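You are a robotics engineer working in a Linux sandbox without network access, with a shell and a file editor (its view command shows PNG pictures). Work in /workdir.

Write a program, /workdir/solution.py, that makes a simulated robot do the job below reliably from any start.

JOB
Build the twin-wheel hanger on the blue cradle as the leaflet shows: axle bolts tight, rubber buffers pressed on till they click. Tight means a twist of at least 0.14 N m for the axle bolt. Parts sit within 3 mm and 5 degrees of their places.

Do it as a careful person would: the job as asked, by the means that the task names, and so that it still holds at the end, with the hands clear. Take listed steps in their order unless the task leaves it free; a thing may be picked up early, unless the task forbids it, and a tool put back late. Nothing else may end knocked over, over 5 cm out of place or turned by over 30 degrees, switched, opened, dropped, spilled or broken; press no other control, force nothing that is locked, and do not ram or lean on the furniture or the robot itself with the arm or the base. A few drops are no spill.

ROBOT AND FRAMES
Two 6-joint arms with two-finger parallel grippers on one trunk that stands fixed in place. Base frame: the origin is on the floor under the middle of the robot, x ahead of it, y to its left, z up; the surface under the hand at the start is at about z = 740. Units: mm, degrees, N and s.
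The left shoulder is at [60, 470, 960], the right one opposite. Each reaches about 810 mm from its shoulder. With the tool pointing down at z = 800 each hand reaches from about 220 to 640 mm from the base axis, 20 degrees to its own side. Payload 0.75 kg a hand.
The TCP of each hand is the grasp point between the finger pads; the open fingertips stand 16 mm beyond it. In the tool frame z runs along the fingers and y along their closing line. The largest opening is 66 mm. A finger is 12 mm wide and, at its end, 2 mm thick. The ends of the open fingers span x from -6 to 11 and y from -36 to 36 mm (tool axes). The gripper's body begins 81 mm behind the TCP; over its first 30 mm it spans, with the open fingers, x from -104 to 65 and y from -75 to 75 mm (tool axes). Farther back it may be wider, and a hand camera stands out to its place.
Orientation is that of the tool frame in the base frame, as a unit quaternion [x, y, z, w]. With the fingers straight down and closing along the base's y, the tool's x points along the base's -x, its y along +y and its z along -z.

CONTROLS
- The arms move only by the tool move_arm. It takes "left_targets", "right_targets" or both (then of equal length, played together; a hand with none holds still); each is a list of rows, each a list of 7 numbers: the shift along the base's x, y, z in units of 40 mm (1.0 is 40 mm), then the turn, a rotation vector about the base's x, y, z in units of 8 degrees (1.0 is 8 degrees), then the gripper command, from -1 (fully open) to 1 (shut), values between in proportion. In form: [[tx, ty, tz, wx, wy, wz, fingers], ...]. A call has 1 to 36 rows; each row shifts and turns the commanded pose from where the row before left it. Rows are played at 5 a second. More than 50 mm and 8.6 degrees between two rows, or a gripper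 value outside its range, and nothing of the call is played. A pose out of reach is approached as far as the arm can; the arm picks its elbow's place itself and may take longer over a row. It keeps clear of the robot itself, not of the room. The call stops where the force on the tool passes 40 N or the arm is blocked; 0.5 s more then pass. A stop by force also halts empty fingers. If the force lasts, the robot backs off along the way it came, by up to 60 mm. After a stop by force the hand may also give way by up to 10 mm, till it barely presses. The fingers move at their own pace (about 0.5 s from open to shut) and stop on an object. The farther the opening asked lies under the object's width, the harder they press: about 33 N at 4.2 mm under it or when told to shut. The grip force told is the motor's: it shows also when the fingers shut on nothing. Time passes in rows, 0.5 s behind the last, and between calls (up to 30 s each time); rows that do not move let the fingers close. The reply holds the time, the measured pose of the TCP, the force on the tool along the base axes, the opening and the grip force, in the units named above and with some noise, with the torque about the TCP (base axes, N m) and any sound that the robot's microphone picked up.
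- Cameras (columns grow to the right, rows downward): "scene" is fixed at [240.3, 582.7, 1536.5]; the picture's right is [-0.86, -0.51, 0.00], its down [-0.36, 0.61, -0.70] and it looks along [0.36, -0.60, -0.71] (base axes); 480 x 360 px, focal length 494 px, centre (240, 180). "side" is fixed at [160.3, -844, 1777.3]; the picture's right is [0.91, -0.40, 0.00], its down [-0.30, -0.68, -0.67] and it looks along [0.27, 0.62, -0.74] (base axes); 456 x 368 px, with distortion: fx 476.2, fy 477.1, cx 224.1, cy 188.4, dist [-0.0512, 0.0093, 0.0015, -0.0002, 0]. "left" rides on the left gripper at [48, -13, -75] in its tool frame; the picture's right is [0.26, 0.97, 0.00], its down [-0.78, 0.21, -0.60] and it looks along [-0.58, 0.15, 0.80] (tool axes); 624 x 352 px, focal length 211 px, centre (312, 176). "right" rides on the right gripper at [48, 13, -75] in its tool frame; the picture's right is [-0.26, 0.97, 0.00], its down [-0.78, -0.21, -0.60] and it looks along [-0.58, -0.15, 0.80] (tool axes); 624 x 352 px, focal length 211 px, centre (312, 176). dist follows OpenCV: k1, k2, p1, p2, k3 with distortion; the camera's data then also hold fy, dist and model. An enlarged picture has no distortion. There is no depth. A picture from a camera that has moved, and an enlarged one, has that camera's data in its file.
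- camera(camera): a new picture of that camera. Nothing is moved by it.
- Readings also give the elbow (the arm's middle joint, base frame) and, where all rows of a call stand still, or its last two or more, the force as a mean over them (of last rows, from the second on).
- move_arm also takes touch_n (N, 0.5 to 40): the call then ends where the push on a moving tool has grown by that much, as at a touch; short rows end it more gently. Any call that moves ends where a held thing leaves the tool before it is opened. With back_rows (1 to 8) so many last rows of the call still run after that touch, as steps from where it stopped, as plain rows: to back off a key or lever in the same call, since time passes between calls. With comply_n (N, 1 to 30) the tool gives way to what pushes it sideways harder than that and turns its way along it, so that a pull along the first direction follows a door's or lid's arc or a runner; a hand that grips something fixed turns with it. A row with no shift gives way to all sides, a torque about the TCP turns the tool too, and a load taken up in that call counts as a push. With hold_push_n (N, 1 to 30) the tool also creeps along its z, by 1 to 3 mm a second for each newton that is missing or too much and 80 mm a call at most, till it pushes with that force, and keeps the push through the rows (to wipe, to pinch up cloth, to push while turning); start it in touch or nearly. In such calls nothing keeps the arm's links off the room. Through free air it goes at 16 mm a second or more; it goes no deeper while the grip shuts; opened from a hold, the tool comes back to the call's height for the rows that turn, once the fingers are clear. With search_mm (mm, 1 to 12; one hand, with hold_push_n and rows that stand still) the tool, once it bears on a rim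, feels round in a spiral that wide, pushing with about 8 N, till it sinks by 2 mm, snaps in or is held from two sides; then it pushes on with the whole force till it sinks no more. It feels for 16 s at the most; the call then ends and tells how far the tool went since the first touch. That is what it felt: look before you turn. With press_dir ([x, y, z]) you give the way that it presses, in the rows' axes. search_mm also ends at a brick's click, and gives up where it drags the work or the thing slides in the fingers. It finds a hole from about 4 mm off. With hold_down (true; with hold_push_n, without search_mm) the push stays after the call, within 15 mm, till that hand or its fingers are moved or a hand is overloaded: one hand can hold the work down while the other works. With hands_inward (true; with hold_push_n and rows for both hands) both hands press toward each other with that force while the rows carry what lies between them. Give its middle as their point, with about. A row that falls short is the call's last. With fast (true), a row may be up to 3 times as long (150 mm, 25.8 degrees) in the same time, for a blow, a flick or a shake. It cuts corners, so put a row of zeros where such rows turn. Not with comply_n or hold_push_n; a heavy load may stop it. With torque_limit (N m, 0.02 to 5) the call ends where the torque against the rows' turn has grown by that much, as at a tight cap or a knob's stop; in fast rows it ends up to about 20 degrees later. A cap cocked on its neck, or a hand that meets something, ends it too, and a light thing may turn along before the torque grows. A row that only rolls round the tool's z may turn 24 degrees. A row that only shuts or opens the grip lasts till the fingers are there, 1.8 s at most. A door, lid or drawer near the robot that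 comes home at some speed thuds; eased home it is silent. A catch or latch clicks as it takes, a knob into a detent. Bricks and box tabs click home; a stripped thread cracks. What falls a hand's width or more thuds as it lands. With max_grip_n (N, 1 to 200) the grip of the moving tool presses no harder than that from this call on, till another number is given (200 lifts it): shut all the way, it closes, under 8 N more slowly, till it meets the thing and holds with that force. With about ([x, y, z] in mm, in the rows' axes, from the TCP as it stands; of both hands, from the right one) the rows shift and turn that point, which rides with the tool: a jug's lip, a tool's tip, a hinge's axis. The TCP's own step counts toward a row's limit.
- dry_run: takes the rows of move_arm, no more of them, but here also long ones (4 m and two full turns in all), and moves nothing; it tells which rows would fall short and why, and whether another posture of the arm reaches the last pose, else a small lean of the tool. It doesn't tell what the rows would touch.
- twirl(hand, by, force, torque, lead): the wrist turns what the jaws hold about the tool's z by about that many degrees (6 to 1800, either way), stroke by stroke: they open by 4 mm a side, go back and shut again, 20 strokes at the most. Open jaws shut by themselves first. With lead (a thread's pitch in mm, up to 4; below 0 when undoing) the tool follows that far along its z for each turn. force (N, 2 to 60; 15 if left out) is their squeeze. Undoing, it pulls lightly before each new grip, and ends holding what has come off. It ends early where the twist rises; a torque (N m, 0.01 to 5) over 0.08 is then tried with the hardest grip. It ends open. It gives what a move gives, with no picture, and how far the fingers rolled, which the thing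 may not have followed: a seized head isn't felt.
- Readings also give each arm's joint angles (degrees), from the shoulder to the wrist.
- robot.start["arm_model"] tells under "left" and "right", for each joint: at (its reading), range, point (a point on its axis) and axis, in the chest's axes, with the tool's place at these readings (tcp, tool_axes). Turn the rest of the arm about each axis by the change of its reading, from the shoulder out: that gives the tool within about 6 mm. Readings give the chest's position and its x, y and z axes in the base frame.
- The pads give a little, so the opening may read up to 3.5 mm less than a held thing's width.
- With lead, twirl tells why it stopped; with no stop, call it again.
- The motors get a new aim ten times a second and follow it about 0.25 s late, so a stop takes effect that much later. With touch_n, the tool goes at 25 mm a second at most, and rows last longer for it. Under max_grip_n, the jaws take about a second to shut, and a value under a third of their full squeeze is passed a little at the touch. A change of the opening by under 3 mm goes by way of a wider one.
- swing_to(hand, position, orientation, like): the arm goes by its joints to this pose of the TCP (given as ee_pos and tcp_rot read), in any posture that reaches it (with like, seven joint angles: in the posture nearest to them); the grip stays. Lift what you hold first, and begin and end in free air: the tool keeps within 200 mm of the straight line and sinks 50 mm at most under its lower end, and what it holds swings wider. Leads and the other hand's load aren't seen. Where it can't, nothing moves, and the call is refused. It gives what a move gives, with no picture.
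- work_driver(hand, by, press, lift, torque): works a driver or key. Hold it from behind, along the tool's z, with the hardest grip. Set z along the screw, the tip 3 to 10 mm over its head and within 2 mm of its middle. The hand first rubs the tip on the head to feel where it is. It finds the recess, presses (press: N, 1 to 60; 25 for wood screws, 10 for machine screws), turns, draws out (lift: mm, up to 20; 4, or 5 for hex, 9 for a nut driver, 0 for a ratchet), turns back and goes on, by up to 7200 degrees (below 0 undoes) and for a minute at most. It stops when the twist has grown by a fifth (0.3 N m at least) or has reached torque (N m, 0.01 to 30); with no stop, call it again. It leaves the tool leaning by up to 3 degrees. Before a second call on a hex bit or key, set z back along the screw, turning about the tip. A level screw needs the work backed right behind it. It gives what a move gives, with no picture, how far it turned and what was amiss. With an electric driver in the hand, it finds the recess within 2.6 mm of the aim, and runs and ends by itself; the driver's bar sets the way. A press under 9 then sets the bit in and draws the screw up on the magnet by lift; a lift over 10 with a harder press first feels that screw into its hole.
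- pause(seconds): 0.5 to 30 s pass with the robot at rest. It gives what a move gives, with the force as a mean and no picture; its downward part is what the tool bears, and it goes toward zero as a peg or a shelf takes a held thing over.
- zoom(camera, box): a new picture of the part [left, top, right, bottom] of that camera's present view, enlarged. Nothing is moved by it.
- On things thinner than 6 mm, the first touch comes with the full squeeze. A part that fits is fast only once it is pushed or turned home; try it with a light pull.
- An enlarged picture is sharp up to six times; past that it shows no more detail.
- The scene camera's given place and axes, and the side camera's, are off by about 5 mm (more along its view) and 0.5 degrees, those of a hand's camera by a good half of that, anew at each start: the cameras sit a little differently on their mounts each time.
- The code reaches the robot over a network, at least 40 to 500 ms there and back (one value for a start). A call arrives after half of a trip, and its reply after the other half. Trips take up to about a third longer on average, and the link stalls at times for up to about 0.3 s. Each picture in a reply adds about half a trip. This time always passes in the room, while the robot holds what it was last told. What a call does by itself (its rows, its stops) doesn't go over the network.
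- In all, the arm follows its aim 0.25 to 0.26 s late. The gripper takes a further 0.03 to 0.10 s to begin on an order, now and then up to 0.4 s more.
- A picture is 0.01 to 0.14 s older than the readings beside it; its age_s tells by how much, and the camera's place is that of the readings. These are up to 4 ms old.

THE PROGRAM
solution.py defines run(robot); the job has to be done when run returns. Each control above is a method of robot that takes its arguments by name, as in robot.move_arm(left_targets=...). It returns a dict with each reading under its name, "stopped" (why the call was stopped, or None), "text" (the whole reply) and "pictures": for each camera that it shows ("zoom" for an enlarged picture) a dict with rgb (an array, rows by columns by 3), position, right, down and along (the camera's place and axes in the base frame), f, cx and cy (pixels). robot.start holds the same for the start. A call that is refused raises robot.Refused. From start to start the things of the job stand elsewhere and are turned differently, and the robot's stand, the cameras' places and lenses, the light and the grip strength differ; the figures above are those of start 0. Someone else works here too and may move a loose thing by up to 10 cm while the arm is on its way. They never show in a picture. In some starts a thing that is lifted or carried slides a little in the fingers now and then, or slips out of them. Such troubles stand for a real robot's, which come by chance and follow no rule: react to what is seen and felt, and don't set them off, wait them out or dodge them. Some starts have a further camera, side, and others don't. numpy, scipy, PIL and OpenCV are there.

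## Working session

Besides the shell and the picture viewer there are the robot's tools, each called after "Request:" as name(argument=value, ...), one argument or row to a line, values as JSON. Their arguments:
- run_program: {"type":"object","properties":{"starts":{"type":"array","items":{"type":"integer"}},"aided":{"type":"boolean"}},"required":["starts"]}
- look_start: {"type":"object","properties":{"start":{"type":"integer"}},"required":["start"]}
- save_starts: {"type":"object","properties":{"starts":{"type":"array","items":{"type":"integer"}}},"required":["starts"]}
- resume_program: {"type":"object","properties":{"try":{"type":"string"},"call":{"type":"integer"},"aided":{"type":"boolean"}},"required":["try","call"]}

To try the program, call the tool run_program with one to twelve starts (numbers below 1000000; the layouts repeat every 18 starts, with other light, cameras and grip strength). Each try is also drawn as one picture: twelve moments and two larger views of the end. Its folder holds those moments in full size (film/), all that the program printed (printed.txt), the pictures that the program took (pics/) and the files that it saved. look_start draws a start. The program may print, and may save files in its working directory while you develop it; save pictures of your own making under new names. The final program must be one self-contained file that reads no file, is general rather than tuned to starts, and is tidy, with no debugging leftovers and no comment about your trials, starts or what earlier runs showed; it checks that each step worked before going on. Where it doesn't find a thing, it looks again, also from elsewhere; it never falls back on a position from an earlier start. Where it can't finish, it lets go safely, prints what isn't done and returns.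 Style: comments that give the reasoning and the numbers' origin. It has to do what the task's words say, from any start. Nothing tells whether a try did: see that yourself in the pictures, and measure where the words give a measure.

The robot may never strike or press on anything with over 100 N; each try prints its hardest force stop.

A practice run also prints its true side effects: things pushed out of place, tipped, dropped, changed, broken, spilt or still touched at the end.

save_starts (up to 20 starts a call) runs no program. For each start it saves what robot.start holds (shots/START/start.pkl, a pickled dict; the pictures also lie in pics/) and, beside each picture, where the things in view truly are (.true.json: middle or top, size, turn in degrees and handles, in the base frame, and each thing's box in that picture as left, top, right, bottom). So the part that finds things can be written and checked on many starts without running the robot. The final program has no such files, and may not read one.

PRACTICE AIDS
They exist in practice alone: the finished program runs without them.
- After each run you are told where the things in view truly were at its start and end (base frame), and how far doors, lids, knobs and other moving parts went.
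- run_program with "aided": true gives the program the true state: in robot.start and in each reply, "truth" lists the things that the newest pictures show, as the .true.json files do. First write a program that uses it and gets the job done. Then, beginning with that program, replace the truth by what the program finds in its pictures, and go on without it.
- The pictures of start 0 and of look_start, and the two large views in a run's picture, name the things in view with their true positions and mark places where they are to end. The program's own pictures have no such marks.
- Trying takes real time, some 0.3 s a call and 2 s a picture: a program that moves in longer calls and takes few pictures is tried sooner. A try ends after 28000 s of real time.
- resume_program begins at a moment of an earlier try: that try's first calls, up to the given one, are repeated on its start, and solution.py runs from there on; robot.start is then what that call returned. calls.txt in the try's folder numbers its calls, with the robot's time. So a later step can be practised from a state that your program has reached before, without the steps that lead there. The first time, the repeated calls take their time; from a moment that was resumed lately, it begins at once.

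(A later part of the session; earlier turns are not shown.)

```bash
cd /workdir && cat src/d_things.py src/e_arm.py
```

```text
# ----------------------------------------------------------------------------------------------
# The things of the job. Sizes were measured in enlarged pictures; each origin is on the underside.
# ----------------------------------------------------------------------------------------------

BENCH = 740.0
CRADLE_TOP, REST_TOP = 16.0, 12.0
PINS, PIN_TOP = (-25.0, -67.0), 10.0         # x on the cradle; height over its top
FRAME_SEAT = pose([45.0, 0, CRADLE_TOP])    # the frame's origin (middle of its crossbar) on the cradle
PLATE, FORK_UNDER, FORK_TOP, STUD_TOP = 4.0, 24.0, 27.5, 17.0
AXLE_Y, STUD_Y = 50.0, 106.0
FRAME_WEIGHT_AT = (-12.0, 0.0)              # from the sizes of its plates
SIDES = dict(left=1, right=-1)
# The height of each part's underside over the frame's when it is home.
SEATS = dict(wheel=PLATE, bush=PLATE, washer=PLATE + 27, bolt=PLATE + 29 - 30.5, buffer=PLATE)
THREAD, PITCH = 3.5, 1.2                    # a loose bolt stands this high over its seat, and is tight after three turns
SLIDE = 48.0                                # so far from its axle, a wheel is clear of the fork


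def make_cradle():
    z = CRADLE_TOP
    shapes = [box(-89.7, 89.7, -121.8, 121.8, 0.5, z, 'blue')]
    shapes += [box(-40, 21, s * 21.1, s * 79.2, z + 0.5, z + PLATE + 0.3, 'wood') for s in (1, -1)]
    shapes += [Cylinder(x, 0, 2.8, z + PIN_TOP - 0.1, z + PIN_TOP, 'steel', (False, True)) for x in PINS]
    return Body('cradle', shapes, [Cylinder(x, 0, 4.8, z, z + PIN_TOP - 3, 'steel') for x in PINS])


def make_frame():
    shapes = [box(-22, 22, -118, 118, 0, PLATE, 'dark'), box(-130, -22, -18, 18, 0, PLATE, 'dark')]
    shapes += [Spot(x - FRAME_SEAT[0, 3], 0, 5.9, PLATE, 'steel') for x in PINS]
    for s in (1, -1):
        y0, y1 = s * AXLE_Y - 13, s * AXLE_Y + 13
        shapes += [box(-12.8, 32.7, y0, y1, FORK_UNDER, FORK_TOP, 'dark', True), box(29, 32.7, y0, y1, 0, FORK_UNDER, 'dark'),
                   box(22, 29, y0, y1, 0, PLATE, 'dark'), Spot(0, s * AXLE_Y, 7.55, FORK_TOP, 'steel'),
                   Spot(0, s * AXLE_Y, 4.5, PLATE, 'hole'), Cylinder(0, s * STUD_Y, 3, PLATE, STUD_TOP - 1, 'steel')]
    frame = Body('frame', shapes)
    frame.centre, frame.radius = np.array([-40, 0, 10]), 110
    frame.corners = np.array([(x, s * y, 0) for x, y in ((-130, 18), (-22, 118), (22, 118), (33, 63)) for s in (1, -1)])
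    frame.underside = np.array([(x, y, 0) for x0, x1, half in ((-22, 22, 118), (-130, -22, 18))
                                for x in np.linspace(x0, x1, (x1 - x0) // 7 + 2) for y in np.linspace(-half, half, half // 4 + 2)])
    return frame


def make_rest():
    """The wooden T that the frame starts on. Its sides lie in shadow, so only its top is measured."""
    bars = (44.5, 68.5, -55, 55), (-68.5, 44.5, -7, 7)
    return Body('rest', [box(*bar, REST_TOP - 0.1, REST_TOP, 'wood', True) for bar in bars], [box(*bar, 0, REST_TOP - 0.1, 'wood') for bar in bars])


# Where the small parts stand on their board: x along it and the height of their undersides.
ON_BOARD, BOARD_ROWS = dict(bush=(25, 20), washer=(-25, 29), buffer=(-75, 20)), (26, -26)


def make_board():
    shapes = [box(-100, 100, -52, 52, 0, 20, 'wood')] + [Spot(75, y, 4.1, 20, 'hole') for y in BOARD_ROWS]
    x, z = ON_BOARD['washer']
    return Body('board', shapes, [Cylinder(x, y, 9, 20, z, 'wood') for y in BOARD_ROWS])


PART_NAMES = ('wheel', 'bush', 'washer', 'bolt', 'buffer')


def hexagon(across_flats, z):
    return [(*rz(30 + 60 * k)[:2, 0] * across_flats / 2 / np.cos(30 * RAD), z) for k in range(6)]


class Part(Body):
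    """A round part, upright when its z points up. The fingers hold it at the height grip, where it is
    width wide, and reach below under that height. Rests are the tilts at which it can lie on a floor."""

    def __init__(self, name):
        self.rests, hiding = dict(bush=(0, 79, 180), bolt=(80, 180), buffer=(0, 90, 180)).get(name, (0,)), []
        if name == 'wheel':         # the upper lip of the grooved rim
            self.height, self.grip, self.width, self.below = 18.0, 16.5, 56.0, 10.0
            shapes = [Cylinder(0, 0, 28, 15, 17, 'white', (False, True), True), Spot(0, 0, 7.2, 17, 'hole')]
            hiding = [Cylinder(0, 0, 24, 3, 15, 'white'), Cylinder(0, 0, 28, 0, 3, 'white')]
        elif name == 'bush':        # the flange
            self.height, self.grip, self.width, self.below = 27.0, 25.5, 22.0, 4.5
            shapes = [Cylinder(0, 0, 11, 24, 27, 'brass', creases=True), Cylinder(0, 0, 7, 2, 24, 'brass', (False, False)),
                      Cylinder(0, 0, 5.6, 0, 2, 'brass', (True, False)), Spot(0, 0, 5.3, 27, 'brass')]
        elif name == 'washer':
            self.height, self.grip, self.width, self.below = 2.0, 1.0, 22.0, 4.2
            shapes = [Cylinder(0, 0, 11, 0, 2, 'zinc'), Spot(0, 0, 4.3, 2, 'hole')]
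        elif name == 'bolt':        # the head, across its corners
            self.height, self.grip, self.width, self.below = 42.0, 36.0, 22.0, 4.0
            shapes = [Hull(hexagon(19, 30.5) + hexagon(19, 41.2), 'steel', True), Cylinder(0, 0, 4, 0.6, 30.5, 'steel', (False, False)),
                      Cylinder(0, 0, 3.5, 0, 0.6, 'steel', (True, False))]
        else:       # closed and chamfered at its top, with a blind hole from below
            self.height, self.grip, self.width, self.below = 19.0, 13.0, 18.0, 6.0
            shapes = [Cylinder(0, 0, 9, 0, 17.5, 'red'), Cylinder(0, 0, 7, 17.5, 19, 'red', (False, True)), Spot(0, 0, 3.5, 0, 'hole', -1)]
        super().__init__(name, shapes, hiding)
        self.centre, self.radius = self.height / 2 * UP, max(self.width, self.height) / 2
        self.corners = np.array(hexagon(self.width, 0) + hexagon(self.width, self.height))
        self.rims = [(z, s.radius) for s in shapes + hiding if isinstance(s, Cylinder) for z in (s.z0, s.z1)] + [(41.2, 9.5)] * (name == 'bolt')

    def resting(self, tilt, yaw):
        """Its pose on a floor at z = 0, its middle over the origin and its top tilted toward the yaw."""
        R = rz(yaw) @ ry(tilt)
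        return pose([*(-R[:2, 2] * self.height / 2), max(r * np.sin(tilt * RAD) - z * np.cos(tilt * RAD) for z, r in self.rims)], R)


# Cross-sections of a finger in the tool's frame: z, then x from and to, and y from and to, counted from
# half the opening. The first two span its wedge, whose inner face falls back by 4.6 degrees.
TIP_Z, TIP_X = 16.0, (-2.2, 7.7)
FINGER_WEDGE = [(TIP_Z, *TIP_X, 0.15, 1.8), (-58, -25.7, 23.3, 6.15, 31.8)]
FINGER_ROOT = [(-40, -21, 21, 4, 26), (-47, -23, 27, 4, 28), (-53, -25, 30, 4, 30), (-80, -25, 30, 4, 38)]


def make_fingers(opening, tool):
    def hull(sections, side):
        return Hull([(x, side * y, z) for z, x0, x1, y0, y1 in sections for x in (x0, x1) for y in (y0, y1)], 'black')
    return [Body('finger', [hull(FINGER_WEDGE, s)], [hull(FINGER_ROOT, s)], tool @ pose([0, s * opening / 2, 0])) for s in (1, -1)]


# ----------------------------------------------------------------------------------------------
# The arms
# ----------------------------------------------------------------------------------------------

# Links as in robot.start["arm_model"]. The upper arm has a kink of 59.55 mm.
UPPER_ARM, KINK, FOREARM, HAND = np.hypot(300, 59.55), np.degrees(np.arctan2(59.55, 300)), 300.0, 199.75
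# The joints' ranges less a margin for their lag; the wrist keeps clear of its singular, straight pose.
LOWEST, HIGHEST = np.array([-150, -80, 26, -165, 12, -170]), np.array([150, 68.5, 165, 165, 121, 170])
SOFTNESS = np.array([0.3, 0.21, 0.16, 0.7, 0.58, 5.5])      # degrees for each N m, from pressing on the bench
WIND_UP = np.array([1.2, 1.8, 1.2, 1.5, 1.5, 2.5])          # a tool that is stuck is pushed by no more: some 6 to 10 N
FULLY_OPEN = 66.0


def chain(q):
    """A point on each joint's axis, the axes and the tool's pose, all from the shoulder."""
    waist = rz(q[0])
    forearm = waist @ ry(q[1] + q[2])
    rolled = forearm @ rz(q[3])
    R = rolled @ ry(q[4]) @ rz(q[5])
    elbow = UPPER_ARM * (waist @ ry(q[1] + KINK))[:, 2]
    wrist = elbow + FOREARM * forearm[:, 2]
    return (np.array([0 * UP, 0 * UP, elbow, wrist, wrist, wrist]),
            np.array([UP, waist[:, 1], waist[:, 1], forearm[:, 2], rolled[:, 1], R[:, 2]]), pose(wrist + HAND * R[:, 2], R))


def jacobian(q, point=(0, 0, 0)):
    """The shift (mm) of a point in the tool's frame and the tool's turn, for each degree of each joint."""
    points, axes, T = chain(q)
    return np.r_[np.cross(axes, app(T, point) - points).T * RAD, axes.T]


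def joints_for(T):
    """The elbow-up joint angles for a tool pose given from the shoulder; out of reach the arm is straight."""
    wrist = T[:3, 3] - HAND * T[:3, 2]
    d, slope = norm(wrist), angle(UP, wrist)
    a, b = (np.degrees(np.arccos(np.clip((m * m + d * d - n * n) / (2 * m * d), -1, 1)))
            for m, n in ((UPPER_ARM, FOREARM), (FOREARM, UPPER_ARM)))
    M = (rz(heading(wrist)) @ ry(slope + b)).T @ T[:3, :3]
    return np.array([heading(wrist), slope - a - KINK, a + b + KINK, heading(M[:, 2]), angle(UP, M[:, 2]), heading([-M[2, 0], M[2, 1]])])


def tool_axes(azimuth, lean):
    """Fingers down, closing level, their tips swung by lean toward the azimuth; the camera is behind them."""
    return rz(azimuth) @ ry(180 - lean)


def pose_error(wanted, actual, point=(0, 0, 0)):
    return np.r_[app(wanted, point) - app(actual, point), rotvec(wanted[:3, :3] @ actual[:3, :3].T)]


class Trouble(Exception):
    """Something did not go as planned; the step may be tried again."""


class Arm:
    """One arm, moved by true poses.

    Two errors lie between a command and the truth. The joints lag behind their aims by their sag and by a
    band of friction: both are learnt from the readings (lag) and added to each command. The readings are
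    off by joint offsets, which the hand's camera measures (offsets, shift), and by a small rest that holds
    only near the last picture (local)."""

    def __init__(self, robot, side):
        self.robot, self.side = robot, side
        self.shoulder = np.round(robot.start['chest position']) + [60, 470 * SIDES[side], 0]
        self.offsets, self.shift, self.local = np.zeros(6), np.zeros(3), np.eye(4)
        # All places are counted from the cradle, so the shift and the waist also take up the error of its first guess.
        askew = np.r_[1, np.zeros(5), np.cross(UP, self.shoulder - [500, 0, 0]) * RAD]
        self.model_doubt = np.diag([0.7, 0.6, 0.6, 2, 1.2, 2.5, 15, 15, 2]) ** 2 + 1.5 ** 2 * np.outer(askew, askew)
        self.lag = np.r_[np.zeros(6), 0.22, 0.85, 0.36, 0.12, 0.05, 0.3]
        self.lag_doubt = np.diag(np.r_[0.1, 0.4, 0.4, 0.3, 0.3, 0.3, 0.08, 0.12, 0.12, 0.06, 0.04, 0.08]) ** 2
        self.way, self.opening, self.load = np.zeros(6), FULLY_OPEN, 0.0
        self.part = self.in_hand = self.source = self.aim = self.grey = None
        self.troubles, self.clicked = 0, False
        self.take(robot.start)
        self.mount = inv(self.read) @ Picture(robot.start['pictures'][side]).read

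    # ---- readings and the model ----

    def take(self, reply):
        self.read = pose(reply[self.side + '_ee_pos'], Rotation.from_quat(reply[self.side + '_tcp_rot']).as_matrix())
        self.q = joints_for(pose(-self.shoulder) @ self.read)
        self.width, self.squeeze = reply[self.side + '_gripper_width'], reply[self.side + '_finger_force']
        self.twist = reply[self.side + '_moment'][2]
        self.clicked |= any(line.startswith('heard') and ('snap' in line or 'click' in line) for line in reply['text'].splitlines())
        self.carry_along()

    def carry_along(self):
        if self.part:
            self.part.T = self.T @ self.in_hand

    def model(self, q):
        return pose(self.shoulder + self.shift) @ chain(q + self.offsets)[2]

    @property
    def T(self):
        return self.local @ self.model(self.q)

    def joints(self, T):
        return joints_for(pose(-self.shoulder - self.shift) @ inv(self.local) @ T) - self.offsets

    def sag(self, q, push=0.0):
        """How far the aims must lie from the joints to bear the arm and its load, and to push down (N)."""
        points, axes, T = chain(q)
        elbow, wrist = points[2], points[3]
        # Weights in N with their places and the number of joints that bear them.
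        weights = ((6.0, elbow * 2 / 3, 2), (5.6, (elbow + wrist) / 2, 3), (7.5, app(T, [-20, 0, -100]), 6),
                   (self.load - push, app(T, [0, 0, 10]), 6))
        return SOFTNESS * sum(w / 1000 * (np.cross(p - points, UP) * axes).sum(1) * (np.arange(6) < n) for w, p, n in weights)

    def aim_for(self, q, push=0.0):
        return q + self.sag(q, push) + self.lag[:6] + self.way * self.lag[6:]

    def learn_lag(self, travelled):
        """A Kalman step on the joints that were at an edge of their band. Aims jitter by 0.7 mm and 0.25 degrees."""
        self.lag_doubt[:6, :6] += np.diag([0.3, 1, 1, 1, 1, 1]) * 0.2 ** 2 * min(0.02 + travelled / 150, 1)
        use = (abs(self.way) == 1) | (np.arange(6) >= 3)
        to_joints = np.linalg.inv(jacobian(self.q))
        noise = to_joints @ np.diag([0.7] * 3 + [0.25] * 3) ** 2 @ to_joints.T + 0.07 ** 2 * np.eye(6)
        H = np.c_[np.eye(6), np.diag(self.way)][use]
        gain = self.lag_doubt @ H.T @ np.linalg.inv(H @ self.lag_doubt @ H.T + noise[use][:, use])
        self.lag += gain @ np.clip(self.aim - self.aim_for(self.q), -1, 1)[use]
        self.lag_doubt -= gain @ H @ self.lag_doubt

    # ---- commands ----

    def swing(self, q):
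        """Goes to these joints by an absolute command; rows are relative, so this tells where the aim is."""
        aim = np.clip(q, LOWEST - 3, HIGHEST + 1) + self.sag(q) + self.lag[:6]
        T = pose(self.shoulder) @ chain(aim)[2]
        like = np.insert(aim * ([-1, 1, 1, -1, 1, -1] if self.side == 'left' else 1), 2, 0)
        self.take(self.robot.swing_to(hand=self.side, position=T[:3, 3].tolist(), like=like.tolist(),
                                      orientation=Rotation.from_matrix(T[:3, :3]).as_quat().tolist()))
        self.aim, self.way = aim, np.zeros(6)

    def play(self, aims, **options):
        """Plays a row for each aim (more if it is too long for one)."""
        poses, rows = [chain(u)[2] for u in [self.aim, *aims]], []
        for a, b in zip(poses, poses[1:]):
            step = pose_error(b, a)
            n = int(max(norm(step[:3]) / 48, norm(step[3:]) / 8.4)) + 1
            rows += [[*(step[:3] / n / 40).tolist(), *(step[3:] / n / 8).tolist(), float(1 - 2 * self.opening / FULLY_OPEN)]] * n
        self.aim = aims[-1]
        for i in range(0, len(rows), 36):
            reply = self.robot.move_arm(**{self.side + '_targets': rows[i:i + 36]}, **options)
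            self.take(reply)
            if reply['stopped']:
                raise Trouble(f"the {self.side} arm was {reply['stopped']}")

    def aims_along(self, path, push=0.0):
        """Aims that take the joints along a path; each is put at the edge of its band that it moves toward."""
        aims, rest = [], self.q.copy()
        for q in path:
            moving = abs(q - rest) > 0.08
            self.way, rest = np.where(moving, np.sign(q - rest), self.way), np.where(moving, q, rest)
            aims.append(self.aim_for(q, push))
        return aims

    def follow(self, path, speed=40.0, opening=None, fingers_first=False, push=None):
        """Along a path of joint angles at up to speed mm a row, easing out so that nothing overshoots.
        With a push (N, downward) the tool is in touch with something; otherwise it has to arrive."""
        path = np.array([self.q, *path])
        if abs(np.diff(path, axis=0)).max() > 90:
            raise Trouble(f'the {self.side} wrist would have to turn over on its way')
        poses = [chain(q)[2] for q in path]
        steps = [pose_error(b, a) for a, b in zip(poses, poses[1:])]
        length = np.cumsum([0] + [max(norm(s[:3]), 5 * norm(s[3:]), 4.5 * abs(d).max(), 1e-6) for s, d in zip(steps, np.diff(path, axis=0))])
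        marks, step = [length[-1]], min(speed, 5.0)
        while marks[0] > 1.3 * step:
            marks.insert(0, marks[0] - step)
            step = min(speed, 2.5 * step)
        self.opening = self.opening if opening is None else opening
        aims = self.aims_along(np.array([np.interp(marks, length, joint) for joint in path.T]).T, push or 0)
        self.play([self.aim] * fingers_first + aims + aims[-1:] * int(length[-1] > 40))
        if push is None:
            short = pose_error(chain(path[-1])[2], chain(self.q)[2])
            if norm(short[:3]) > 18 or norm(short[3:]) > 5:     # three times what the joints' friction explains
                raise Trouble(f'the {self.side} arm did not get where it was sent')
            self.learn_lag(length[-1])

    def line(self, goal, start=None):
        """Joint angles along the straight way to a pose."""
        start = self.T if start is None else start
        step = pose_error(goal, start)
        n = int(max(norm(step[:3]) / 10, norm(step[3:]) / 4)) + 1
        return [self.joints(pose(start[:3, 3] + step[:3] * s, rot(step[3:] * s) @ start[:3, :3])) for s in np.arange(1, n + 1) / n]

    def nudge(self, goal, point, planned=0.0):
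        """One small step that brings a point of the tool toward its goal; gives the shift that was commanded.

        Each mm of command adds jitter, so the step is kept close to the planned one, and a joint doesn't turn
        back across its band for a small gain: the others make up for it, at the price of up to 1.5 degrees."""
        error = pose_error(goal, self.T, point)
        scale = np.array([0.2, 0.2, 0.4] + [1.5 if norm(error[3:]) < 1.5 else 0.12] * 3)
        moving, turning_back = np.array([100, 30, 30, 60, 80, 8]), np.array([60, 150, 100, 0, 0, 8])
        A, error, options = jacobian(self.q, point) / scale[:, None], error / scale, []
        for free in product((True, False), repeat=4):
            free = np.r_[free[:3], True, True, free[3]]
            B = A * free
            step = np.linalg.solve(B.T @ B + np.diag(moving), B.T @ error + moving * planned * free)
            options.append((((B @ step - error) ** 2 + moving * (step - planned) ** 2 + turning_back * (step * self.way < 0)).sum(), step))
        step = min(options, key=lambda option: option[0])[1]
        way = np.where(abs(step) > [0, 0, 0, 0.05, 0.03, 0], np.sign(step), self.way)
        aim, self.way = self.aim + (way - self.way) * self.lag[6:], way
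        lead = aim - self.aim_for(self.q)
        step = np.clip(step, np.minimum(-WIND_UP - lead, 0), np.maximum(WIND_UP - lead, 0))
        self.play([aim + step])
        return jacobian(self.q, point)[:3] @ step

    def settle(self, goal, point, within=0.5, tries=4):
        for _ in range(tries):
            error = pose_error(goal, self.T, point)
            if norm(error[:2]) < within and abs(error[2]) < 1.2 and norm(error[3:]) < 2:
                break
            self.nudge(goal, point)

    def lower(self, goal, point, step=1.5, give=8.0, guided=-np.inf, patience=0, way=None):
        """Takes a point of the tool straight down to its goal, and tells how high over that it ends.

        The arm is soft, so a touch shows as a command that runs ahead of the tool: give (mm) of that, 2 to 3 N,
        ends it. With patience it first feels round for a hole in so many steps of a spiral. Under the height
        guided, the hole leads the way and nothing is corrected sideways. A way gives the pose for each height."""
        ahead, felt, way = 0.0, 0, way or partial(raised, goal)
        for _ in range(80 + patience):
            error = pose_error(goal, self.T, point)[:3]
            height, touching = -error[2], ahead > give
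            if height < 0.4 or (touching and (felt >= patience or height < guided)):
                break
            felt += touching
            aside = -error * [1, 1, 0] if height < guided else 0.06 * felt * rz(35 * felt)[:, 0]
            down = 0 if touching else min(step, max(height / 2, 0.6))
            commanded = self.nudge(pose(aside) @ way(height - down), point, self.joints(way(height - down)) - self.joints(way(height)))
            ahead = max(ahead - commanded[2] - height - pose_error(goal, self.T, point)[2], 0)
        return -pose_error(goal, self.T, point)[2]

    def relax(self):
        """Puts each aim in the middle of its band: the arm stays where it is and presses on nothing."""
        self.way = np.zeros(6)
        self.play([self.aim_for(self.q)])

    def set_fingers(self, opening, **options):
        self.opening = min(opening, FULLY_OPEN)
        self.play([self.aim] * 2, **options)

    # ---- the hand's camera ----

    def look(self, *spots):
        """A picture, and an enlarged one of each spot (centre, radius)."""
        view = View(Picture(self.robot.camera(camera=self.side)['pictures'][self.side]), self.T @ self.mount)
        view.q, view.grey, view.fingers = self.q, self.grey, make_fingers(self.width, inv(self.mount))
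        view.mask_fingers(view.pictures[0])
        for centre, radius in spots:
            self.enlarge(view, centre, radius)
        return view

    def enlarge(self, view, centre, radius):
        wide = view.pictures[0]
        depth = max(app(inv(view.T), centre)[2], 20)
        half = wide.size / 2 * np.clip(2.3 * radius * wide.f / depth / wide.size[1], 1 / 6, 0.8)     # sharp up to six times
        middle = np.clip(view.project(centre), half, wide.size - half)
        reply = self.robot.zoom(camera=self.side, box=np.r_[middle - half, middle + half].tolist())
        view.pictures.append(Picture(reply['pictures']['zoom']))
        view.mask_fingers(view.pictures[-1])

    def find_mount(self, view):
        """The camera sits some mm off its given place on the hand: the fingers in its pictures tell where."""
        self.enlarge(view, app(self.T, [0, 0, 8]), 48)
        fingers, seen = make_fingers(self.width, np.eye(4)), View(view.pictures[0], self.mount.copy())
        seen.pictures = view.pictures
        for finger in fingers:
            finger.held = True
        found = fit(seen, fingers, [Freedom(seen, [3, 3, 3, 0.25, 0.25, 0.25])])
        if min(share for share, _ in found.values()) < 0.5:
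            raise Trouble(f'the {self.side} fingers are not to be made out')
        self.mount, view.T, view.fingers = seen.T, self.T @ seen.T, make_fingers(self.width, inv(seen.T))
        for picture in view.pictures:
            view.mask_fingers(picture)

    def sighting_jacobian(self, q):
        return np.c_[jacobian(q + self.offsets, self.mount[:3, 3]), np.eye(6, 3)]

    def camera_doubt(self, q):
        """How far the camera may be off the model: by its own doubt, and by 1 mm and 0.3 degrees that it can't explain."""
        H = self.sighting_jacobian(q)
        return H @ self.model_doubt @ H.T + np.diag([1.0] * 3 + [0.3] * 3) ** 2

    def believe(self, view, doubt):
        """A Kalman step on the model; and from here on the tool is taken to be where this fitted view puts it."""
        H = self.sighting_jacobian(view.q)
        before = self.camera_doubt(view.q)
        gain = self.model_doubt @ H.T @ np.linalg.inv(before)
        step = gain @ pose_error(view.T, self.model(view.q) @ self.mount)
        self.offsets, self.shift = self.offsets + step[:6], self.shift + step[6:]
        self.model_doubt = self.model_doubt - gain @ (before - doubt) @ gain.T
        self.local = view.T @ inv(self.mount) @ inv(self.model(view.q))
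        self.carry_along()
```

```bash
cd /workdir && cat src/f_find.py src/g_plan.py
```

```text
# ----------------------------------------------------------------------------------------------
# Finding things: patches of the right colour and shape in a map of the bench give first guesses
# ----------------------------------------------------------------------------------------------

CELL = 3.0
GRID = np.stack(np.meshgrid(np.arange(200, 800, CELL), np.arange(-600, 600, CELL), [0.0], indexing='ij'), -1)[:, :, 0]


def ramp(x, zero, one):
    return np.clip((x - zero) / (one - zero), 0, 1)


def bench_map(view, z):
    """The view's tones as if everything lay at this height, and where it shows the bench at all."""
    picture = view.pictures[0]
    uv = view.project(GRID + z * UP)
    return picture.sample(picture.tones, uv), picture.shows(uv) & (app(inv(view.T), GRID + z * UP)[..., 2] > 0)


def likeness(t, material):
    """From 0 to 1, how much tones (taken against the bench's grey) look like a material."""
    light, warm, purple = np.moveaxis(t, -1, 0)
    plain = ramp(abs(warm), 0.45, 0.3)
    return dict(blue=ramp(warm, -0.25, -0.5), dark=ramp(light - 2 * purple, -0.15, -0.45) * plain,
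                white=ramp(light, 0.15, 0.3) * plain, zinc=ramp(light, -0.05, 0.15) * ramp(abs(warm), 0.3, 0.15),
                wood=ramp(warm, 0.25, 0.4) * ramp(warm, 1.3, 1.05), red=ramp(purple, 0.4, 0.8) * ramp(warm, 0.4, 0.8),
                brass=ramp(purple, -0.2, -0.4) * ramp(warm, 0.15, 0.3))[material]


def footprint(body, yaw):
    """A template: positive where the body shows its main material from above, negative in a band round it."""
    reach, band = (15, 7) if isinstance(body, Part) else (50, 9)
    xy = np.stack(np.meshgrid(*[np.arange(-reach, reach + 1) * CELL] * 2, [0.0], indexing='ij'), -1).reshape(-1, 3)
    eye = 1e5 * UP
    depth, seen = cast([Body('', body.shapes, body.hiding, pose(R=rz(yaw)))], eye, unit(xy - eye))
    inside = (seen == body.shapes[0].material).reshape(2 * reach + 1, -1)
    covered = np.isfinite(depth).reshape(inside.shape).astype(np.uint8)
    around = cv2.dilate(covered, np.ones((band, band))) > covered
    return np.float32(inside / inside.sum() - around / around.sum())


def open_map(view, z, known):
    """Tones against the bench's grey, and the cells that are in view and not taken by known things."""
    t, seen = bench_map(view, z)
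    taken = np.zeros(seen.shape, np.uint8)
    taken[seen] = cast(known, view.p, unit(GRID[seen] + z * UP - view.p))[0] < np.inf
    return t - view.grey, seen & (cv2.dilate(taken, np.ones((3, 3))) == 0)


def apart(found, distance):
    """The best of the scored places, best first, less those that lie near a better one."""
    best = []
    for guess in sorted(found, key=lambda g: -g[0]):
        if all(norm(guess[1] - other[1]) > distance for other in best):
            best.append(guess)
    return best


def votes(view, body, z, known):
    """For each cell 0.5 if it shows the body's main material, -0.5 if it doesn't, and 0 if it is hidden."""
    t, free = open_map(view, z, known)
    return np.float32((likeness(t, list(COLOURS)[body.shapes[0].material]) - 0.5) * free)


def best_places(vote, templates, z, least):
    """Where the templates, one for each yaw, collect the most votes: score (1 at best), place and yaw."""
    scores = np.array([cv2.filter2D(vote, -1, template, borderType=cv2.BORDER_CONSTANT) for template in templates.values()])
    score = scores.max(0)
    tops = np.argwhere((score == cv2.dilate(score, np.ones((9, 9)))) & (score > least))
    return apart([(score[i, j], GRID[i, j] + z * UP, list(templates)[scores[:, i, j].argmax()]) for i, j in tops], 20)


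def matches(view, body, z, yaws, known):
    return best_places(votes(view, body, z, known), {yaw: footprint(body, yaw) for yaw in yaws}, z, 0.35)


def specks(view, known):
    """Steel has no colour of its own. It shows as a speck of light and dark, as big as a bolt, on plain bench."""
    z = BENCH + 8
    t, free = open_map(view, z, known)
    around = cv2.medianBlur(np.uint8(np.clip(128 + 80 * t[..., 0], 0, 255)), 15) / 80 - 1.6
    free &= (abs(t[..., 1]) < 0.4) & (norm(GRID[..., :2] - view.p[:2], axis=-1) < 1.3 * (view.p[2] - z))
    contrast, found = abs(t[..., 0] - around) * free, []
    for level in (0.07, 0.11, 0.17, 0.25):
        mask = cv2.morphologyEx(np.uint8(contrast > level), cv2.MORPH_CLOSE, np.ones((3, 3)))
        mask = cv2.morphologyEx(mask, cv2.MORPH_OPEN, np.ones((2, 2)))
        for contour in cv2.findContours(cv2.dilate(mask, np.ones((3, 3))), cv2.RETR_EXTERNAL, cv2.CHAIN_APPROX_NONE)[0]:
            (j, i), size, _ = cv2.minAreaRect(contour)
            width, length = (np.sort(size) - 1) * CELL
            speck = cv2.drawContours(np.zeros_like(mask), [contour], 0, 1, -1)
            ring = (cv2.dilate(speck, np.ones((7, 7))) > speck) & free
            if 28 < length < 62 and 9 < width < 38 and ring.any() and -0.6 < np.median(t[ring, 0]) < 0.3:
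                alone = 1 - np.sqrt((contrast[ring] ** 2).mean() / (contrast[speck & mask > 0] ** 2).mean())
                found.append((alone * np.exp(-((length - 44) / 14) ** 2 - ((width - 22) / 12) ** 2), GRID[round(i), round(j)] + z * UP, 0))
    return apart([guess for guess in found if guess[0] > 0.15], 25)


def strays(view, known):
    """On the cradle, the frame or the board, a bolt or a washer shows as a patch that lacks their colour."""
    z = BENCH + 22
    t, seen = bench_map(view, z)
    expected = np.full(seen.shape, -1)
    expected[seen] = cast(known, view.p, unit(GRID[seen] + z * UP - view.p))[1]
    odd = seen.copy()
    for name, material in MATERIAL.items():
        near = cv2.dilate(np.uint8(expected == material), np.ones((3, 3))) > 0
        odd &= ~(near & (likeness(t - view.grey, name) > 0.4 if name in ('blue', 'wood', 'dark') else True))
    _, _, boxes, middles = cv2.connectedComponentsWithStats(cv2.morphologyEx(np.uint8(odd), cv2.MORPH_OPEN, np.ones((2, 2))))
    return [(0.5, GRID[0, 0] + [CELL * (i - 0.5), CELL * (j - 0.5), z], 0)
            for area, (j, i) in zip(boxes[:, 4] * CELL ** 2, middles) if 70 < area < 1200]


def has_colour(view, part, known):
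    """Tells if what shows of a part has its colour. The outline is not enough: a bush's flange has that of a washer."""
    picture, steps = view.pictures[-1], np.linspace(-part.radius, part.radius, 21)
    X = part.middle + np.array(list(product(steps, steps, [0]))) @ turn_onto(UP, view.p - part.middle).T
    rays, uv = unit(X - view.p), view.project(X, picture)
    depth, material = cast([part], view.p, rays)
    seen = picture.shows(uv) & (material == part.shapes[0].material) & (depth < cast([b for b in known if b is not part], view.p, rays)[0] + 2)
    if seen.sum() < 10 or part.name == 'bolt':      # steel mirrors any colour
        return True
    _, warm, purple = np.median(picture.sample(picture.tones, uv[None, seen])[0] - view.grey, axis=0)
    return dict(bush=purple < -0.25, buffer=purple > 0.4).get(part.name, abs(purple) < 0.2 and abs(warm) < 0.33)


def match_bolt(view, place, known):
    """The poses of a bolt that lies on the bench near a place that look most like the picture, each with its correlation.

    A bolt's outline is faint against the bench, but its shading is steady: bright steel is the lighter, the
    higher the ray points that it mirrors. That is drawn for each heading and slid over the picture."""
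    bolt, picture, step, half = Part('bolt'), view.pictures[-1], 0.8, 38
    X = place + np.stack(np.meshgrid(*[np.arange(-70, 71) * step] * 2, [0.0]), -1)[:, :, 0] @ turn_onto(UP, view.p - place).T
    rays, uv = unit(X - view.p), view.project(X, picture)
    t = picture.sample(cv2.GaussianBlur(picture.tones, (0, 0), 0.4 * step * picture.f / norm(view.p - place)), uv) - view.grey

    def grown(mask, mm):
        return cv2.distanceTransform(np.uint8(~mask), cv2.DIST_L2, 3) * step <= mm

    def detail(image, valid):
        blurred = [cv2.GaussianBlur(np.float32(x), (0, 0), 4 / step) for x in (image * valid, valid)]
        return np.float32(np.clip(image - blurred[0] / (blurred[1] + 1e-3), -0.4, 0.4) * valid)

    others = np.isfinite(cast(known, view.p, rays.reshape(-1, 3))[0]).reshape(uv.shape[:2])
    plain = picture.shows(uv) & ~grown(others, 1.5) & ~grown(abs(t[..., 1]) > 0.45, 1)
    seen = detail(t[..., 0], plain)
    found, middle = [], rays[70 - half:71 + half, 70 - half:71 + half]
    for yaw in range(0, 360, 10):
        bolt.T = pose([*place[:2], BENCH]) @ bolt.resting(80, yaw)
        depth = cast([bolt], view.p, middle.reshape(-1, 3))[0].reshape(middle.shape[:2])
        own = np.isfinite(depth)
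        normals = unit(np.cross(*np.gradient(middle * np.where(own, depth, depth[own].max())[..., None], axis=(0, 1))))
        mirrored = middle[..., 2] - 2 * (middle * normals).sum(-1) * normals[..., 2]
        drawn = np.where(own, 0.28 * mirrored - 0.2 + 0.6 * np.maximum(mirrored, 0) ** 4, -0.15 * grown(own, 2.5))
        window = np.float32(grown(own, 9))
        drawn = detail(cv2.GaussianBlur(drawn, (0, 0), 0.6), np.ones_like(own))
        slide = lambda image, template: cv2.matchTemplate(image, template, cv2.TM_CCORR)
        score = slide(seen, drawn) / np.sqrt((slide(seen ** 2, window) + 1) * (drawn ** 2).sum())
        i, j = np.unravel_index(score.argmax(), score.shape)
        ray = rays[i + half, j + half]
        found.append((score[i, j], pose(view.p + ray * (place[2] - view.p[2]) / ray[2] - place) @ bolt.T))
    tops = [this for i, this in enumerate(found) if this[0] >= max(found[i - 1][0], found[(i + 1) % len(found)][0], 0.25)]
    return sorted(tops, key=lambda top: -top[0])[:4]


# ----------------------------------------------------------------------------------------------
# Choosing an arm and a grip. With the tool upright an arm doesn't reach the axles, so the tool leans.
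# ----------------------------------------------------------------------------------------------

FORK_GRIP, FORK_WIDTH = np.array([-6.0, AXLE_Y, FORK_TOP - 2]), 26.0
TIP = np.array([np.mean(TIP_X), 0, TIP_Z])
ROOM = 7.0          # each finger's room at the side of a thing that it goes down to
SHANKS = dict(bolt=(22, 8), bush=(10, 14))      # where else these can be held, and their width there
UNSURE = dict(pinch=2, flat=4)      # the cost of grips that have little hold
HOVER = 35.0        # the height over a grip or a seat from which the hand looks
TRUNK = (190, 835)  # the front (x) and the top (z) of the robot's own body, as dry_run tells them


@lru_cache
def hand_points(opening):
    """Points on the fingers, and on the gripper's body as the task gives it and the wrist, in the tool's frame."""
    (z0, *tip), (z1, *root) = FINGER_WEDGE
    fingers = []
    for z in (16, 13, 10, 6, 2, -3, -9, -16, -24, -34, -46, -58):
        x0, x1, y0, y1 = np.add(tip, np.subtract(root, tip) * (z - z0) / (z1 - z0))
        fingers += [(x, s * (y + opening / 2), z) for x in np.linspace(x0, x1, 4) for y in (y0, y1) for s in (1, -1)]
    body = [*product(np.linspace(-104, 65, 8), np.linspace(-75, 75, 7), (-81, -111)), *product((-70, 70), (-45, 45), [-HAND])]
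    return np.array(fingers), np.array(body)


def pad_point(lean, below):
    """The middle of the finger's level chord at the height below over its lowest corner, in the tool's frame."""
    lean = wrap(lean, 180)
    down = np.array([np.sin(lean * RAD), np.cos(lean * RAD)])
    (z0, a0, b0, *_), (z1, a1, b1, *_) = FINGER_WEDGE
    corners = np.array([(a1, z1), (a0, z0), (b0, z0), (b1, z1)])
    depth = corners @ down - (corners @ down).max() + below
    ends = [p + (q - p) * d / (d - e) for p, q, d, e in zip(corners, corners[1:], depth, depth[1:]) if (d > 0) != (e > 0)]
    x, z = np.mean(ends, axis=0)
    return np.array([x, 0, z])


def grips(thing, T):
    """Ways to grip a thing that has this pose: a key, which is the same for grips that hold it alike, the
    width between the fingers, and tool poses, each with a cost for being askew."""
    tilt = angle(T[:3, 2], UP)
    lying = 45 < tilt < 135

    def placed(point, pad, turns, skews=(0,)):
        """A lying part swings round between the closing fingers, so they may come down on it askew."""
        turns = [(skew, rz(skew) @ T[:3, :3] @ R) for R in turns for skew in skews]
        return [((skew / 14) ** 2 + (R[2, 1] / 0.22) ** 2, pose(app(T, point) - R @ pad, R)) for skew, R in turns if R[2, 2] < -0.5]

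    for lean in (lean for lean in range(-175, 180, 5) if abs(abs(lean) - tilt) < 60):       # against the thing's axis
        if not isinstance(thing, Part):
            for side, spin in product((1, -1), (0, 180)):
                yield (lean, (side, spin)), FORK_WIDTH, placed(FORK_GRIP * [1, side, 1], pad_point(lean, 7), [tool_axes(spin, lean)])
        elif not lying:
            turns = [tool_axes(azimuth, lean) for azimuth in range(0, 360, 6)]
            yield (lean, 'top'), thing.width, placed(thing.grip * UP, pad_point(lean, thing.below), turns)
            if thing.name == 'washer':      # off its peg, the fingertips can't reach under it
                yield (lean, 'flat'), thing.width, placed(thing.grip * UP, pad_point(lean, 1.8), turns)
            if thing.name in SHANKS and tilt > 135:
                yield (lean, 'shank'), SHANKS[thing.name][1], placed(SHANKS[thing.name][0] * UP, TIP - [0, 0, 3], turns)
        else:
            turns = [tool_axes(heading(T[2, :2]) + side + roll, lean) for side in (0, 180) for roll in (0, 12, -12)]
            yield (lean, 'top'), thing.width, placed(thing.grip * UP, TIP - [0, 0, 6], turns, (0, 15, -15))
            if thing.name in SHANKS:
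                yield (lean, 'shank'), SHANKS[thing.name][1], placed(SHANKS[thing.name][0] * UP, TIP - [0, 0, 3], turns, (0, 20, -20))
    if thing.name == 'bolt' and lying:      # the head is pinched like a coin, with the fingertips just clear of the shank
        turns = [T[:3, :3].T @ tool_axes(heading(T[:3, 2]) + side, lean) for side in (90, -90) for lean in range(-55, 60, 5)]
        yield (90, 'pinch'), 11.5, placed(thing.grip * UP, TIP + [0, 0, 4.5], turns, (0, 12, -12, 24, -24))


def tail_grip(lean):
    """The tool's pose on the frame for lifting it. The frame weighs 4.7 N and twists out of a weak grip anywhere
    but next to its centre of weight: at the root of the tail, with the fingers' steeper edges bearing on the
    crossbar and ending 2 mm under it."""
    R = tool_axes(180, -lean)
    return pose([-22, 0, -2] - R @ [TIP_X[1], 0, TIP_Z], R)


def head_grip(bolt, lean, azimuth):
    """The tool pose for turning a bolt that stands; the fingertips stay 2 mm over its washer."""
    R = tool_axes(azimuth, lean)
    return pose(app(bolt.T, bolt.grip * UP) - R @ pad_point(lean, 3.5), R)


def allowed(q):
    return (q > LOWEST).all() and (q < HIGHEST).all()


def trunk_gap(arm, X):
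    return ((X - arm.shift)[:, [0, 2]] - TRUNK).max(1).min()


def strain(arm, T):
    """How awkward a tool pose is; infinite if it, or the one over it, is out of reach."""
    q = arm.joints(T)
    if not (allowed(q) and allowed(arm.joints(raised(T, 70)))):
        return np.inf
    if trunk_gap(arm, app(T, np.vstack(hand_points(FULLY_OPEN)))) < 22:
        return np.inf
    sight = angle(T[:3, :3] @ ([0, 0, 12] - arm.mount[:3, 3]), -UP)        # a flat view tells little about distance
    return ((max(66 - q[2], 0) / 13) ** 2 + (max(q[1] - 63, 0) / 4) ** 2 + (max(28 - q[4], 0) / 10) ** 2
            + (q[3] / 70) ** 2 + 0.5 * (q[5] / 160) ** 8 + (angle(T[:3, 2], -UP) / 35) ** 2 + (sight / 50) ** 4)


class Room:
    """What the hand has to keep clear of: the bench, the known things and the leaflet.

    The leaflet stands behind the cradle and behind every part, and leans back by 30 degrees or more."""

    def __init__(self, bodies, leaflet, failed=()):
        self.bodies, self.leaflet, self.failed = bodies, leaflet, failed
        self.sweep = np.zeros((1, 3))       # the shifts through which the hand comes to its pose
        self.favourite = None               # the pose that the hand hovers over already

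    def gap(self, X, without=None):
        near = [b.gap(X) for b in self.bodies if b is not without and b.T is not None and not b.held]
        height = X[:, 2] - BENCH
        return min(height.min(), ((self.leaflet - X[:, 0]) * np.cos(30 * RAD) + height * np.sin(30 * RAD)).min(), *near)

    def crowding(self, T, opening, thing):
        """A cost for a hand that comes close to other things, infinite if it meets them. Where a grip has
        failed, something unknown may be in the way."""
        fingers, body = (self.gap(np.vstack(app(T, X) + self.sweep[:, None]), thing) for X in hand_points(opening))
        if fingers < -2.1 or body < 5:
            return np.inf
        unknown = sum(2 * np.exp(-(norm(pose_error(T, other, TIP)) / 25) ** 2) for other in self.failed)
        return (max(2.5 - fingers, 0) / 2) ** 2 + (max(20 - body, 0) / 10) ** 2 + unknown

    def easiest(self, arm, poses, width, thing):
        """The best of some tool poses: its cost, the pose and the opening to go down with."""
        best = np.inf, None, None
        if self.favourite is not None:
            poses = [(askew + 0.6 * (abs(pose_error(T, self.favourite)) > 10).any(), T) for askew, T in poses]
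        for cost, T in sorted(((strain(arm, T) + askew, T) for askew, T in poses), key=lambda pair: pair[0]):
            for room, dearer in ((ROOM, 0), (3, 1.5)):
                if cost + dearer < best[0]:
                    total = cost + dearer + self.crowding(T, min(width + 2 * room, FULLY_OPEN), thing)
                    best = min(best, (total, T, min(width + 2 * room, FULLY_OPEN)), key=lambda option: option[0])
        return best

    def reaches(self, arms, thing, T, keys=None):
        """For each arm and kind of grip that can hold the thing in this pose, the easiest way to."""
        found = {(arm, key): (*self.easiest(arm, poses, width, thing), width)
                 for key, width, poses in grips(thing, T) for arm in arms if keys is None or (arm, key) in keys}
        return {key: way for key, way in found.items() if way[0] < np.inf}


def best_carry(here, there):
    """The cheapest grip that serves at both ends: its cost, arm and key."""
    return min(((here[k][0] + there[k][0] + UNSURE.get(k[1][1], 0), *k) for k in here if k in there),
               key=lambda carry: carry[0], default=(np.inf, None, None))
```

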